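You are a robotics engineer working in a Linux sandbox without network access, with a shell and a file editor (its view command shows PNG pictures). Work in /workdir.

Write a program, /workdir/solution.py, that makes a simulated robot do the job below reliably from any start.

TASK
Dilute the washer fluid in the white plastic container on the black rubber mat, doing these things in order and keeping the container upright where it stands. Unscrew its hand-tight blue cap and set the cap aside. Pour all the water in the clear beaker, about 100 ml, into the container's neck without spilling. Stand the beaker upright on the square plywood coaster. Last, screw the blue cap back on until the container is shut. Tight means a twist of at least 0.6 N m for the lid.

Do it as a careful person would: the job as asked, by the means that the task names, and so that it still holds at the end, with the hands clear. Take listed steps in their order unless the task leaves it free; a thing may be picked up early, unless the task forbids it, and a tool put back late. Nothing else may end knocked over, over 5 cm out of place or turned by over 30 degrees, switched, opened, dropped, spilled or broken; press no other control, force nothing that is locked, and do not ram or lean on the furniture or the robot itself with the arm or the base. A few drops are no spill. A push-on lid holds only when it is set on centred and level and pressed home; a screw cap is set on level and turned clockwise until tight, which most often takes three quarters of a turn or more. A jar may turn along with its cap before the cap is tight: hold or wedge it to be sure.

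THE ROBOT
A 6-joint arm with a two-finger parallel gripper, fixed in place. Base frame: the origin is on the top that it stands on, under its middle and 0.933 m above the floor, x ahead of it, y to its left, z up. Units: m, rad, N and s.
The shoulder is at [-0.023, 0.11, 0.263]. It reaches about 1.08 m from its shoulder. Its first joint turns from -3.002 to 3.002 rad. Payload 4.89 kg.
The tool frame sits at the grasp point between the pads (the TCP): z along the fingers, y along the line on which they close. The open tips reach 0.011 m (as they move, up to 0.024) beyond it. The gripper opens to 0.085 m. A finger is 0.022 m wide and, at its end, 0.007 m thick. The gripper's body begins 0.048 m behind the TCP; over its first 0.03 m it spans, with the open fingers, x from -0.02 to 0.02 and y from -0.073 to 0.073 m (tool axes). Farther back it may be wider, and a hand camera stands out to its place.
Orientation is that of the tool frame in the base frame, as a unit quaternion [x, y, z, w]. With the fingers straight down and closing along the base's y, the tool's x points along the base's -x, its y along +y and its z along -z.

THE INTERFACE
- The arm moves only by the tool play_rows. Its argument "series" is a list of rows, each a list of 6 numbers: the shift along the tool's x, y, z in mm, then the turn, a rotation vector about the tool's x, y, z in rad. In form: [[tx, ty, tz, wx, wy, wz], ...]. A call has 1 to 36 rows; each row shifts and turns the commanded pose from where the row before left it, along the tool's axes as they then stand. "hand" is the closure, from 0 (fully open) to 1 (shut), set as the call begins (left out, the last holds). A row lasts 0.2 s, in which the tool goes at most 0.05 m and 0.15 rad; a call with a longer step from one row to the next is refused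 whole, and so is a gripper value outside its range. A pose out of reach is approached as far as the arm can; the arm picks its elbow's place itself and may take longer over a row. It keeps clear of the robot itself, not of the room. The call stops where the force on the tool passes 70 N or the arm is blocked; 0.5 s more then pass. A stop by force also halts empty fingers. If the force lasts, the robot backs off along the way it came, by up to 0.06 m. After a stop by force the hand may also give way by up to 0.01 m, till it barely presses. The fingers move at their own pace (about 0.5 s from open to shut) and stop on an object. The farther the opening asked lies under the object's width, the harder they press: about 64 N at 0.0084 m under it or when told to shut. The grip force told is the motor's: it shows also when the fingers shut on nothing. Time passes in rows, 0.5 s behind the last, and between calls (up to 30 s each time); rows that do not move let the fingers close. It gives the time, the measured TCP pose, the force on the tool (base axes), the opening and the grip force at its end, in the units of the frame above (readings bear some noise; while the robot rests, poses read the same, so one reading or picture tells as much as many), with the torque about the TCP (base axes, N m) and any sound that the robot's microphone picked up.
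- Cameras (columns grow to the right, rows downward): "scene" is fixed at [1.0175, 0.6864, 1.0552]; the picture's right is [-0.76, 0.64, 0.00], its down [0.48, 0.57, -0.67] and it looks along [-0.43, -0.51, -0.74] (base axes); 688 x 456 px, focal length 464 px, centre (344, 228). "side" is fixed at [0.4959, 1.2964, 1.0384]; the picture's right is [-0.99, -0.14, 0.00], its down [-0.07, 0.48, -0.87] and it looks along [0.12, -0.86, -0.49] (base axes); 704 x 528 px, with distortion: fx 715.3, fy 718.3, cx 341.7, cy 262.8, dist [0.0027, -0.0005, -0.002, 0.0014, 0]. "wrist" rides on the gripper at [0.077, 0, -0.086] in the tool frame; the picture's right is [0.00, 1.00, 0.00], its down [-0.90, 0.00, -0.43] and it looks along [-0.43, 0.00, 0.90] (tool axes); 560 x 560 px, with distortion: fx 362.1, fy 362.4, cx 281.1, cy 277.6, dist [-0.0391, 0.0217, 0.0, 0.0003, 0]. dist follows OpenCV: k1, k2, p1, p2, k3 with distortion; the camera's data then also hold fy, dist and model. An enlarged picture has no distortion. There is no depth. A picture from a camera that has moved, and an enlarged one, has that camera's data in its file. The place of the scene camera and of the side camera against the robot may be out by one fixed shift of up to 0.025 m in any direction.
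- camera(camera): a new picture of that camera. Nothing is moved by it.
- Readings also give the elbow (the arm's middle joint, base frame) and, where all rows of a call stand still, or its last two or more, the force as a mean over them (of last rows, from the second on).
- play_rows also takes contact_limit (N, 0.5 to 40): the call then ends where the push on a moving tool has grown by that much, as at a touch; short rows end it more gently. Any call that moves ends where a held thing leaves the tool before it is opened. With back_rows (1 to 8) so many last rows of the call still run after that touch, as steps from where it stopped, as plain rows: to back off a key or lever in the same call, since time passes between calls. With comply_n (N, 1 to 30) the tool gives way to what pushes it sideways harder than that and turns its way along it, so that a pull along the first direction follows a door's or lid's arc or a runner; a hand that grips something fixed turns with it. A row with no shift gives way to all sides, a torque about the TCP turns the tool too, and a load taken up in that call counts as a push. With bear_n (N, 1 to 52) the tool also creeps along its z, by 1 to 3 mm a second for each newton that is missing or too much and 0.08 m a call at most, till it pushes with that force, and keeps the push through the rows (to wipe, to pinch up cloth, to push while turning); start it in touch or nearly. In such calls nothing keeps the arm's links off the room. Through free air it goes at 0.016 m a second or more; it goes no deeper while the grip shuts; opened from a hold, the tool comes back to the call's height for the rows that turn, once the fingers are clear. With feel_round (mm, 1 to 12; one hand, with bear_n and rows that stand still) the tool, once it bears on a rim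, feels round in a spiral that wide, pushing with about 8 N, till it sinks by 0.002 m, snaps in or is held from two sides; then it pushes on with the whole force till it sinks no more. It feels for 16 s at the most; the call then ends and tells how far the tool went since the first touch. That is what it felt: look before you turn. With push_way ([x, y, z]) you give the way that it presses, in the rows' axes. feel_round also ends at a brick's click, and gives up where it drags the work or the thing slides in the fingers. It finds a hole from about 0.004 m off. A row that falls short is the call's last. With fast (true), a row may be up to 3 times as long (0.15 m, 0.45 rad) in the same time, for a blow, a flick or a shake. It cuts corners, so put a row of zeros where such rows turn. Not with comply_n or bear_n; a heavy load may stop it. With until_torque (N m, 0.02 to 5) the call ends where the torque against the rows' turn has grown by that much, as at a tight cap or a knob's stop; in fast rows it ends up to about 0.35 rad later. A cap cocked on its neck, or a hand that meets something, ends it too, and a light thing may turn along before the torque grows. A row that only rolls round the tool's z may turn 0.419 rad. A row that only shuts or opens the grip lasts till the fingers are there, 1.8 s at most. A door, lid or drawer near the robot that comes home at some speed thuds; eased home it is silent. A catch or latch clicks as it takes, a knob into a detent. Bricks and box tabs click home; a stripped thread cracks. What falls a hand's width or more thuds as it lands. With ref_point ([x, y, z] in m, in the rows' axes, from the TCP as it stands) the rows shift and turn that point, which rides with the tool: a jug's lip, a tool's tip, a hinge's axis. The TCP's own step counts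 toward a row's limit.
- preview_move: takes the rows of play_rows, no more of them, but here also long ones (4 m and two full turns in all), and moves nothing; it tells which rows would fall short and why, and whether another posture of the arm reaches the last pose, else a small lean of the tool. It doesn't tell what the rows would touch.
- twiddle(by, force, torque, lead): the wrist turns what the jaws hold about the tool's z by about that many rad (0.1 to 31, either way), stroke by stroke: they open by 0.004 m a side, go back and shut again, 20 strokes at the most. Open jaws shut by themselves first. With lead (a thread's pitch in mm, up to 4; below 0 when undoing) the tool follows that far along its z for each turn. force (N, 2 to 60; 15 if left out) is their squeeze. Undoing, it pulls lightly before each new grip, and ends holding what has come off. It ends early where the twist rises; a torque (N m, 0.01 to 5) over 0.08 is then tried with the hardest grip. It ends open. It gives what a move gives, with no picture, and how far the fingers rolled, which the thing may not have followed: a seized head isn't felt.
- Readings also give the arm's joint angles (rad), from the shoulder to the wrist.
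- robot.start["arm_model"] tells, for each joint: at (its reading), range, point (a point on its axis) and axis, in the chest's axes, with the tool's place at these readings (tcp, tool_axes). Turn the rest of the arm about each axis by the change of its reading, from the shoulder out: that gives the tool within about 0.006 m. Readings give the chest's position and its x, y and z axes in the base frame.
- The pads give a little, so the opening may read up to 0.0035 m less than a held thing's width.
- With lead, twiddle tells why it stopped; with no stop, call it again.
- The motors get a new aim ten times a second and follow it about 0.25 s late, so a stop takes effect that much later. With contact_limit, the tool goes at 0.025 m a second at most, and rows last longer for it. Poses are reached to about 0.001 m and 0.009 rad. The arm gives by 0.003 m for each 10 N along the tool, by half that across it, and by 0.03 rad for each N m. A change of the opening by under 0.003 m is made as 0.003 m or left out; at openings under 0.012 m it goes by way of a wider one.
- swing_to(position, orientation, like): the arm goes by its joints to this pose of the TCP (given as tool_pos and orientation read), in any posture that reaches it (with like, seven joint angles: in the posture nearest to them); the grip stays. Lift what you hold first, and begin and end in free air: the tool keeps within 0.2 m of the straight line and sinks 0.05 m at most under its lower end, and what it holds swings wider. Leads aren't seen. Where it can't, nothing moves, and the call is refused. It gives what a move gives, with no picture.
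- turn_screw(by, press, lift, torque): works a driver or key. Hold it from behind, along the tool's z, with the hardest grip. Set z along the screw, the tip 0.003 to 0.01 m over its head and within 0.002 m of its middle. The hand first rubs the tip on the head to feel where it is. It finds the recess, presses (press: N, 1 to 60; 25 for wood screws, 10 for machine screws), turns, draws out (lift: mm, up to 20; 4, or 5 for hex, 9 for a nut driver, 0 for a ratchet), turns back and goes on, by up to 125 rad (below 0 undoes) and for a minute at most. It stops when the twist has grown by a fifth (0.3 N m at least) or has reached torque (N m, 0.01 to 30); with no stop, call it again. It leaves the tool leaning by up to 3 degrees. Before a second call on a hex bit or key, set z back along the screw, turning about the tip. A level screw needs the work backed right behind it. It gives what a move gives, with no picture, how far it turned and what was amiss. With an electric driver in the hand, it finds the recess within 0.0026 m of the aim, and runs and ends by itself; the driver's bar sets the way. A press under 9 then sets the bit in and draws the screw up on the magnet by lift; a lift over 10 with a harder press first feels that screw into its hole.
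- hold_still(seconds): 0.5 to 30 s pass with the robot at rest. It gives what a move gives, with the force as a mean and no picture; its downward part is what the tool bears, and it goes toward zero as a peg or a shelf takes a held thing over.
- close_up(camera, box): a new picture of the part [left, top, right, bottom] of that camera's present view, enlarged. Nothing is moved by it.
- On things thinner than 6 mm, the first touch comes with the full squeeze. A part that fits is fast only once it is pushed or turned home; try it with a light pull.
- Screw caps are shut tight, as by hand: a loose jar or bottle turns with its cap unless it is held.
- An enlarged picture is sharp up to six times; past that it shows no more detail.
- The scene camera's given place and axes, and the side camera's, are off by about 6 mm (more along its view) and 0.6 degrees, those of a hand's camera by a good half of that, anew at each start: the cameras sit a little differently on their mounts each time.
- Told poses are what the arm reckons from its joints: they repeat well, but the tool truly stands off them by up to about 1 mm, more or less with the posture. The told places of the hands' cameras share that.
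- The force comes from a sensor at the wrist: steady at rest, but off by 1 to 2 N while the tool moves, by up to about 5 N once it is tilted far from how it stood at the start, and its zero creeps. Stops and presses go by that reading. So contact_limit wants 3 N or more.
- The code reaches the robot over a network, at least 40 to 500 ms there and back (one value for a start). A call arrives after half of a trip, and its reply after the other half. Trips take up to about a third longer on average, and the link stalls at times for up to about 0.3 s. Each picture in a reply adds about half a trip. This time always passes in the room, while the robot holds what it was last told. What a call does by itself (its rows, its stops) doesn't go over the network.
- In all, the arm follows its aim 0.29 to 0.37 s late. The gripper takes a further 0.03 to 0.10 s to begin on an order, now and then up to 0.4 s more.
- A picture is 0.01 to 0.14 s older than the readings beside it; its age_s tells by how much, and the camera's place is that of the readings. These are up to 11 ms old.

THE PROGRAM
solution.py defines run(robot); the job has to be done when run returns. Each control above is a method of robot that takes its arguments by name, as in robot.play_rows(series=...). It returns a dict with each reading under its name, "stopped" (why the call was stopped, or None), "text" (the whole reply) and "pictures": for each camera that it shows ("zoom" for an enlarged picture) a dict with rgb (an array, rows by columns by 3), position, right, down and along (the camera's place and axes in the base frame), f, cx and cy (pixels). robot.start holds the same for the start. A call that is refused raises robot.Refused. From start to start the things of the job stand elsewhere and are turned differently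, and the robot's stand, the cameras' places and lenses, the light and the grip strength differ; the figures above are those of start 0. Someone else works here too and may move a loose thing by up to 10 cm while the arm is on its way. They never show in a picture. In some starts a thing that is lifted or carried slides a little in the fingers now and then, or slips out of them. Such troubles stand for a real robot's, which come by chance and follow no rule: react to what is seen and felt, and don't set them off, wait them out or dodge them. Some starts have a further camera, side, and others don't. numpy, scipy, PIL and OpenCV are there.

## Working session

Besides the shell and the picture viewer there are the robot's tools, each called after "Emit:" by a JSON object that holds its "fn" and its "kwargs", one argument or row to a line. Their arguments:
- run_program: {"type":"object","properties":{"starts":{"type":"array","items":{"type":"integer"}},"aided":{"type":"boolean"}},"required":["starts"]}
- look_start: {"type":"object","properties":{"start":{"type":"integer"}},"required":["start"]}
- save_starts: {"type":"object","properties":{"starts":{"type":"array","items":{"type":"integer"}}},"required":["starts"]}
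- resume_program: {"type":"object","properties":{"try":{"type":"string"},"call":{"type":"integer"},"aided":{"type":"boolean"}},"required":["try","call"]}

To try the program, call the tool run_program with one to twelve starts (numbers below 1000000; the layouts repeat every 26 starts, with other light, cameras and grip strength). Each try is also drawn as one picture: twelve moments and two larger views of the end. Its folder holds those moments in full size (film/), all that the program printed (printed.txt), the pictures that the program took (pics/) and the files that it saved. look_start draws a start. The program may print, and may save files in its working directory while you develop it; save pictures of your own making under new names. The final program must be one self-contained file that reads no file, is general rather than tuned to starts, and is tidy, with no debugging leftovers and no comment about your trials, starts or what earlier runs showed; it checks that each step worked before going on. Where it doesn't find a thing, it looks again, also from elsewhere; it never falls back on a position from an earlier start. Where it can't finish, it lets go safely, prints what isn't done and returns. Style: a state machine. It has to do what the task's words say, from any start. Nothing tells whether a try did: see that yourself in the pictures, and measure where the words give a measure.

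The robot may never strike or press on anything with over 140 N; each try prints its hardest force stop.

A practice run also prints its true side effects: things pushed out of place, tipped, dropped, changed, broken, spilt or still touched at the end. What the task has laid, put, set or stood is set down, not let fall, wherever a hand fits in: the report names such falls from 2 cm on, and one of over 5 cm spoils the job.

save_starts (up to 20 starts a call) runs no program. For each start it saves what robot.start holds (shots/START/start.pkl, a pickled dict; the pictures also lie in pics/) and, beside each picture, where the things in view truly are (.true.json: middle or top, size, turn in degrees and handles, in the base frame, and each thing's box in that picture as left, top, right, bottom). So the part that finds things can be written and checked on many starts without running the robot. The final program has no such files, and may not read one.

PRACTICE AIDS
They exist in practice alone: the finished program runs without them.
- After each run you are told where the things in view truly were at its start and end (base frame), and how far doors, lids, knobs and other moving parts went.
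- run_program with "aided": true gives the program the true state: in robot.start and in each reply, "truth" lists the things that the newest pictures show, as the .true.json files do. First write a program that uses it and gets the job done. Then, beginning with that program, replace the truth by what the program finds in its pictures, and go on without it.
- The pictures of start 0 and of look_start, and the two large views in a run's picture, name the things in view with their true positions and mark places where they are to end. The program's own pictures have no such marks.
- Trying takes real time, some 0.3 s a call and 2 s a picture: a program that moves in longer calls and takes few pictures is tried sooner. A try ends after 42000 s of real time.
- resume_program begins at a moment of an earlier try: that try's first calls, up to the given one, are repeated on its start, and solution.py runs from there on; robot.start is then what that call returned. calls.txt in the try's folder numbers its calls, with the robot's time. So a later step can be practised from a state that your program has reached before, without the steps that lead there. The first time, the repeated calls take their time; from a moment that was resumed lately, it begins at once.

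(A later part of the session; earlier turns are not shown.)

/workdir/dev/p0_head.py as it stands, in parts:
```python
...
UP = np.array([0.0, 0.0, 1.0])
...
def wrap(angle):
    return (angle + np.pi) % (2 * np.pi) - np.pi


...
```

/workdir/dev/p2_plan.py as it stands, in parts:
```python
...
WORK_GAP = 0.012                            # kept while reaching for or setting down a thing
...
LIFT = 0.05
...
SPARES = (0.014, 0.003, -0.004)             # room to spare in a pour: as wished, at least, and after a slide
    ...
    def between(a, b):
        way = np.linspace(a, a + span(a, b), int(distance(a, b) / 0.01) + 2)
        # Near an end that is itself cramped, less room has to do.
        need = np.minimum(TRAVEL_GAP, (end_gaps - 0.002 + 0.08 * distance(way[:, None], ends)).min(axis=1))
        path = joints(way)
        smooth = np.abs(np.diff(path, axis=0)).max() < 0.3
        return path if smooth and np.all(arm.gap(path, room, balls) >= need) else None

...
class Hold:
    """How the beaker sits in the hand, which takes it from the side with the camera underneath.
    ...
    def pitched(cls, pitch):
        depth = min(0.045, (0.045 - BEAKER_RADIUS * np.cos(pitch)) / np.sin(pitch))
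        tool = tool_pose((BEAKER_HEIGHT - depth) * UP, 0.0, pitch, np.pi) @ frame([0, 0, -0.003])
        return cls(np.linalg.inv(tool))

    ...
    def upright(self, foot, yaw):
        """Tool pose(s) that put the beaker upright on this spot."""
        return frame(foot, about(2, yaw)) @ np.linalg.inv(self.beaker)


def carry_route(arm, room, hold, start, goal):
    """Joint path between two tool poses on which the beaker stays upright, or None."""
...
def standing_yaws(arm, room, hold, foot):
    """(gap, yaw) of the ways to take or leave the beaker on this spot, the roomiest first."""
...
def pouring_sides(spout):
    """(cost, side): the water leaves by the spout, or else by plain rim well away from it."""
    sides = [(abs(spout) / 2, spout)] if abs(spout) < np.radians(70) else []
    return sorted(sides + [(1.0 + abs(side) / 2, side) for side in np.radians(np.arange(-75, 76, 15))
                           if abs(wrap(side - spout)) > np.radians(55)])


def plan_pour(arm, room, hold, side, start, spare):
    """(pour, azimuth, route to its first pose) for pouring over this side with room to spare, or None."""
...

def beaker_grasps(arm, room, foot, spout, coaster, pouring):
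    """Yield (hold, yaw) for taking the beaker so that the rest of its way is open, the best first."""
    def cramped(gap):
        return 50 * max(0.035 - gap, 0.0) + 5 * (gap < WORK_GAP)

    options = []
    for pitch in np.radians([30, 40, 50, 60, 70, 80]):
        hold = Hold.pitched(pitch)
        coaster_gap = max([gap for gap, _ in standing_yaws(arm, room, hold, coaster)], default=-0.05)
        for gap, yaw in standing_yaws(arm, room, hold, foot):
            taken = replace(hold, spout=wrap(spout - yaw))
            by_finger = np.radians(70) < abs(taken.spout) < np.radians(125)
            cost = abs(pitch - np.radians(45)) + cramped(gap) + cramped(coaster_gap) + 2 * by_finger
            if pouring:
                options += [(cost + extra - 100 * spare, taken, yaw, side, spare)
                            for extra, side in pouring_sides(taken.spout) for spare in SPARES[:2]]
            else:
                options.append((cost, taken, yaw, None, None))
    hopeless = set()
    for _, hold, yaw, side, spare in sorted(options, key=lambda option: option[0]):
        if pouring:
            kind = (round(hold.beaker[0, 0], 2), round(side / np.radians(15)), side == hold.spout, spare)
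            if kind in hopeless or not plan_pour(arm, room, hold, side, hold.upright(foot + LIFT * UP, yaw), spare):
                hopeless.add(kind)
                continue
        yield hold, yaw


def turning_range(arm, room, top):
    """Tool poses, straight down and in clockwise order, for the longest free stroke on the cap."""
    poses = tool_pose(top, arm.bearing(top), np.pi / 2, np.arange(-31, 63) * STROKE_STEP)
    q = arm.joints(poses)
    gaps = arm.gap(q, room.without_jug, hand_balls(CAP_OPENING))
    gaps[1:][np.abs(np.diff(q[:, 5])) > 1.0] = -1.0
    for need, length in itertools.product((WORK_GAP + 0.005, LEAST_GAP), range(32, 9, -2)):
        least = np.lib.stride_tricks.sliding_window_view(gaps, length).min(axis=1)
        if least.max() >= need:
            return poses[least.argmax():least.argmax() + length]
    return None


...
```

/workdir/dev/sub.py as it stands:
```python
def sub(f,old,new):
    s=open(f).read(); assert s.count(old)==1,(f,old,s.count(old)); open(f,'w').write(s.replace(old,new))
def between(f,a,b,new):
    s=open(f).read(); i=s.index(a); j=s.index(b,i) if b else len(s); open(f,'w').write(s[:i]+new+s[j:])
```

```bash
cd /workdir/dev; python - <<'E'
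from sub import sub, between
between('p2_plan.py','def beaker_grasps(','def turning_range(','''def beaker_grasps(arm, room, foot, spout, coaster, pouring):
    """Yield (hold, yaw) for taking the beaker so that the rest of its way is open, the best first."""
    def cramped(gap):
        return 50 * max(0.035 - gap, 0.0) + 5 * (gap < WORK_GAP)

    def leads_on(hold, yaw, side=None, spare=None):
        start = hold.upright(foot + LIFT * UP, yaw)
        if pouring:
            return plan_pour(arm, room, hold, side, start, spare) is not None
        return any(carry_route(arm, room, hold, start, hold.upright(coaster + LIFT * UP, end_yaw)) is not None
                   for _, end_yaw in standing_yaws(arm, room, hold, coaster)[:2])

    options = []                            # (cost, kind, grasp); grasps of one kind stand or fall together
    for pitch in np.radians([30, 40, 50, 60, 70, 80]):
        hold = Hold.pitched(pitch)
        coaster_gap = max([gap for gap, _ in standing_yaws(arm, room, hold, coaster)], default=-0.05)
        for gap, yaw in standing_yaws(arm, room, hold, foot):
            taken = replace(hold, spout=wrap(spout - yaw))
            by_finger = np.radians(70) < abs(taken.spout) < np.radians(125)
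            cost = abs(pitch - np.radians(45)) + cramped(gap) + cramped(coaster_gap) + 2 * by_finger
            if pouring:
                for (extra, side), spare in itertools.product(pouring_sides(taken.spout), SPARES[:2]):
                    kind = (pitch, round(side / np.radians(15)), side == taken.spout, spare)
                    options.append((cost + extra - 100 * spare, kind, (taken, yaw, side, spare)))
            else:
                options.append((cost, (pitch, round(yaw / np.radians(45))), (taken, yaw)))
    hopeless = set()
    for _, kind, grasp in sorted(options, key=lambda option: option[0]):
        if kind not in hopeless and leads_on(*grasp):
            yield grasp[:2]
        else:
            hopeless.add(kind)


''')
E
timeout 200 python ksim.py 0 3 "[70,71]" 2>&1 | cut -c1-150
(python ksim.py 0 3 "range(120,280)" > k_bk.txt 2>&1; python ksim.py 0 2 "range(44,204)" > k_drop.txt 2>&1; python ksim.py 0 1 "range(0,160)" > k_move.txt 2>&1; python ksim.py 1 0 "range(0,120)" > k_pert.txt 2>&1; tail -qn1 k_bk.txt k_drop.txt k_move.txt k_pert.txt)
```

```text
70 ok t=506 looks 43 cpu 16 worst (0.0033, 'SET_CAP_ASIDE') jug [ 0.578 -0.235] bk [0.81  0.257] co [0.915 0.023] spout 252 | ['   pour pitch 51 spout
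         ~drop bk [0.7949 0.0671 0.016 ] to jug 0.37 co 0.13 inset 0.20
         ~drop bk [ 0.7377 -0.098   0.016 ] to jug 0.21 co 0.21 inset 0.23
71 ok t=492 looks 42 cpu 9 worst (0.0033, 'SET_CAP_ASIDE') jug [ 0.218 -0.544] bk [ 0.615 -0.595] co [ 0.863 -0.561] spout 244 | ['   pour pitch 49 sp
         ~drop bk [ 0.4979 -0.6251  0.016 ] to jug 0.29 co 0.37 inset 0.19
         ~drop bk [ 0.3534 -0.6294  0.016 ] to jug 0.16 co 0.51 inset 0.19
failed 0 of 2 drops 4
Still running in the background as job /tmp/bash_jobs.1000/a1900c68c82a (pid 8398).
```

```bash
cd /workdir; python - <<'E'
import cv2,numpy as np,glob
sel={64:(120,150),65:(114,143),76:(112,141),77:(115,153),118:(110,141),119:(133,163),146:(111,140),173:(111,150),200:(115,143),227:(112,165),254:(111,166),281:(112,141)}
tiles=[]
for s,ns in sel.items():
    for n,w in zip(ns,('before','after')):
        im=cv2.imread(f'/workdir/runs/028_start{s}/pics/{n:03d}_wrist.png')[::-1,::-1]
        im=cv2.resize(np.ascontiguousarray(im[100:560,50:510]),(210,210),interpolation=cv2.INTER_AREA)
        im=np.clip(255*(im/255.)**0.7,0,255).astype(np.uint8)
        cv2.putText(im,f'{s} {w}',(4,14),0,0.5,(0,255,255),1); tiles.append(im)
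    b=cv2.imread(sorted(glob.glob(f'/workdir/runs/028_start{s}/pics/*_wrist.png'))[-1])
    tiles.append(cv2.resize(b[20:440,70:490],(210,210),interpolation=cv2.INTER_AREA))
cv2.imwrite('/workdir/work/m028.png',np.vstack([np.hstack(tiles[r:r+9]) for r in range(0,36,9)]))
E
```

```text
(no output)
```

View /workdir/work/m028.png

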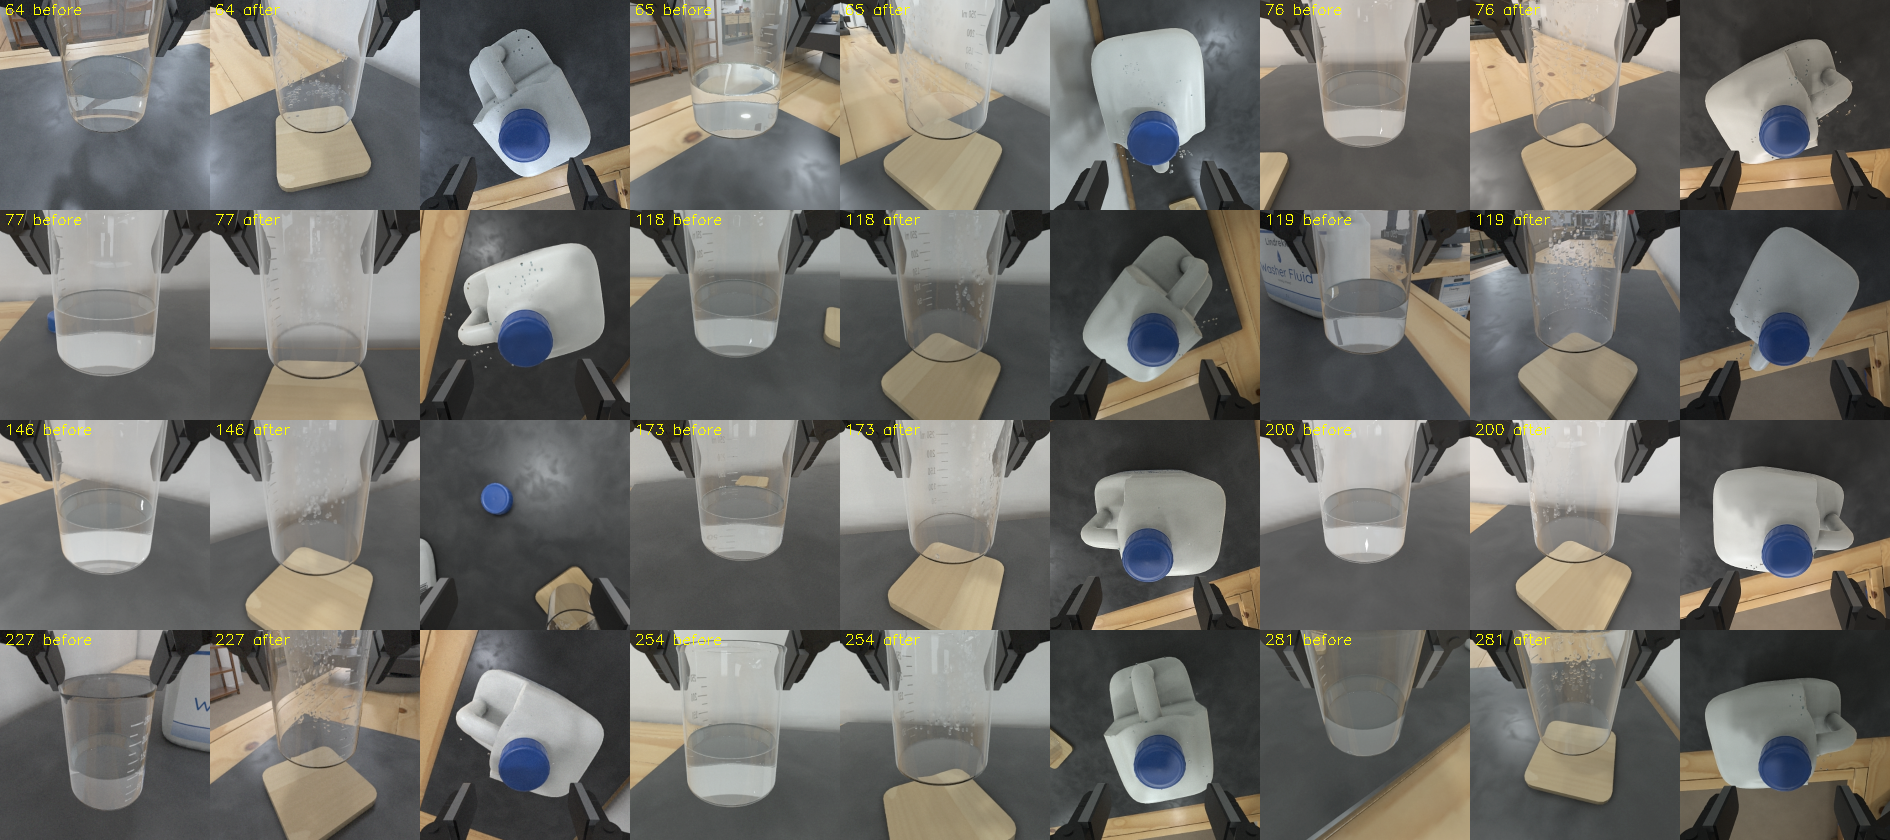

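```bash
cd /workdir/dev; ls -la; cat /tmp/bash_jobs.1000/a1900c68c82a/rc 2>/dev/null; for f in k_bk.txt k_drop.txt k_move.txt k_pert.txt; do echo == $f; tail -n 12 $f; done; cat mk.sh
```

```text
total 312
drwxr-xr-x 3 agent agent  4096 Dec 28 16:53 .
drwxr-xr-x 8 agent agent  4096 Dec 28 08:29 ..
-rw-r--r-- 1 agent agent  2777 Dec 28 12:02 cal.pkl
-rw-r--r-- 1 agent agent  1629 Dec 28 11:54 data.py
-rw-r--r-- 1 agent agent  6178 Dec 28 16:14 dbg.py
-rw-r--r-- 1 agent agent     0 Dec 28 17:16 k_bk.txt
-rw-r--r-- 1 agent agent     0 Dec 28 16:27 k_drop.txt
-rw-r--r-- 1 agent agent 12163 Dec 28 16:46 ksim.py
-rw-r--r-- 1 agent agent   358 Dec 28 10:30 load.py
-rw-r--r-- 1 agent agent  3213 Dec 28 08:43 mats.pkl
-rwxr-xr-x 1 agent agent   216 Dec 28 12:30 mk.sh
-rw-r--r-- 1 agent agent   609 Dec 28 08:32 mont.py
drwxr-xr-x 4 agent agent  4096 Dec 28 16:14 old
-rw-r--r-- 1 agent agent  4130 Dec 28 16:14 p0_head.py
-rw-r--r-- 1 agent agent 10262 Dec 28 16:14 p1_model.py
-rw-r--r-- 1 agent agent 12786 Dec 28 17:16 p2_plan.py
-rw-r--r-- 1 agent agent  9198 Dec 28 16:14 p3_view.py
-rw-r--r-- 1 agent agent  7038 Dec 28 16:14 p4_find.py
-rw-r--r-- 1 agent agent  5370 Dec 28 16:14 p4_glass.py
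-rw-r--r-- 1 agent agent  5084 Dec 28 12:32 p5_motion.py
-rw-r--r-- 1 agent agent 17303 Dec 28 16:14 p6_job.py
-rw-r--r-- 1 agent agent 15070 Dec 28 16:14 p7_states.py
-rw-r--r-- 1 agent agent  1353 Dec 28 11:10 stub.py
-rw-r--r-- 1 agent agent   253 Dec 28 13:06 sub.py
-rw-r--r-- 1 agent agent  1821 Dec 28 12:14 t_all.py
-rw-r--r-- 1 agent agent  1112 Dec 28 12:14 t_all2.py
-rw-r--r-- 1 agent agent  1244 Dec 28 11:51 t_bk.py
-rw-r--r-- 1 agent agent   760 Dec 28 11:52 t_bk2.py
-rw-r--r-- 1 agent agent   763 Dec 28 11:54 t_bk3.py
-rw-r--r-- 1 agent agent  2142 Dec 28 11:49 t_cal.py
-rw-r--r-- 1 agent agent   531 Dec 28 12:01 t_cal2.py
-rw-r--r-- 1 agent agent  1038 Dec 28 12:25 t_ci.py
-rw-r--r-- 1 agent agent   892 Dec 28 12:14 t_co.py
-rw-r--r-- 1 agent agent  1457 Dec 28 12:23 t_co2.py
-rw-r--r-- 1 agent agent  1028 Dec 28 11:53 t_fil.py
-rw-r--r-- 1 agent agent   897 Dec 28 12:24 t_ih.py
-rw-r--r-- 1 agent agent   881 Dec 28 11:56 t_ih2.py
-rw-r--r-- 1 agent agent  2235 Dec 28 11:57 t_ih3.py
-rw-r--r-- 1 agent agent   836 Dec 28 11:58 t_ih4.py
-rw-r--r-- 1 agent agent  2955 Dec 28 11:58 t_ih5.py
-rw-r--r-- 1 agent agent  1097 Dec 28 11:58 t_ih6.py
-rw-r--r-- 1 agent agent   672 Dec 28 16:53 t_lean.py
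-rw-r--r-- 1 agent agent   548 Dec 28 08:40 t_mat.py
-rw-r--r-- 1 agent agent   963 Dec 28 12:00 t_neck.py
-rw-r--r-- 1 agent agent  1154 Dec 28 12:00 t_neck2.py
-rw-r--r-- 1 agent agent  1978 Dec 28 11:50 t_rim.py
-rw-r--r-- 1 agent agent  1479 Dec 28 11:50 t_shape.py
-rw-r--r-- 1 agent agent   646 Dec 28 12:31 t_survey.py
-rw-r--r-- 1 agent agent  1073 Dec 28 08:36 util.py
-rw-r--r-- 1 agent agent   366 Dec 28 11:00 x1.py
-rw-r--r-- 1 agent agent   989 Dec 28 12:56 x2.py
-rw-r--r-- 1 agent agent   675 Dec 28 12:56 x3.py
-rw-r--r-- 1 agent agent   525 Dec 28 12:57 x4.py
-rw-r--r-- 1 agent agent   454 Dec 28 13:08 x5.py
-rw-r--r-- 1 agent agent   391 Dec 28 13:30 x6.py
-rw-r--r-- 1 agent agent   760 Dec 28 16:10 x7.py
-rw-r--r-- 1 agent agent  1774 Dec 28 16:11 x8.py
-rw-r--r-- 1 agent agent   910 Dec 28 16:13 x9.py
== k_bk.txt
== k_drop.txt
== k_move.txt
== k_pert.txt
#!/bin/bash
# no argument: the final file; with extras: a development build
cd /workdir/dev
if [ $# = 0 ]; then cat p[0-9]_*.py | grep -v "global DBG" > ../solution.py; else cat p[0-9]_*.py "$@" > ../solution.py; fitail: cannot open 'k_move.txt' for reading: No such file or directory
tail: cannot open 'k_pert.txt' for reading: No such file or directory
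```

```bash
cd /workdir/dev; ps aux | grep -v grep | grep -E "ksim|python" | head -20; nproc; cat /tmp/bash_jobs.1000/a1900c68c82a/stdout; cat /tmp/bash_jobs.1000/a1900c68c82a/stderr; ./mk.sh; wc ../solution.py
```

```text
2
70 ok t=506 looks 43 cpu 16 worst (0.0033, 'SET_CAP_ASIDE') jug [ 0.578 -0.235] bk [0.81  0.257] co [0.915 0.023] spout 252 | ['   pour pitch 51 spout
         ~drop bk [0.7949 0.0671 0.016 ] to jug 0.37 co 0.13 inset 0.20
         ~drop bk [ 0.7377 -0.098   0.016 ] to jug 0.21 co 0.21 inset 0.23
71 ok t=492 looks 42 cpu 9 worst (0.0033, 'SET_CAP_ASIDE') jug [ 0.218 -0.544] bk [ 0.615 -0.595] co [ 0.863 -0.561] spout 244 | ['   pour pitch 49 sp
         ~drop bk [ 0.4979 -0.6251  0.016 ] to jug 0.29 co 0.37 inset 0.19
         ~drop bk [ 0.3534 -0.6294  0.016 ] to jug 0.16 co 0.51 inset 0.19
failed 0 of 2 drops 4
 1813 10081 86030 ../solution.py
```

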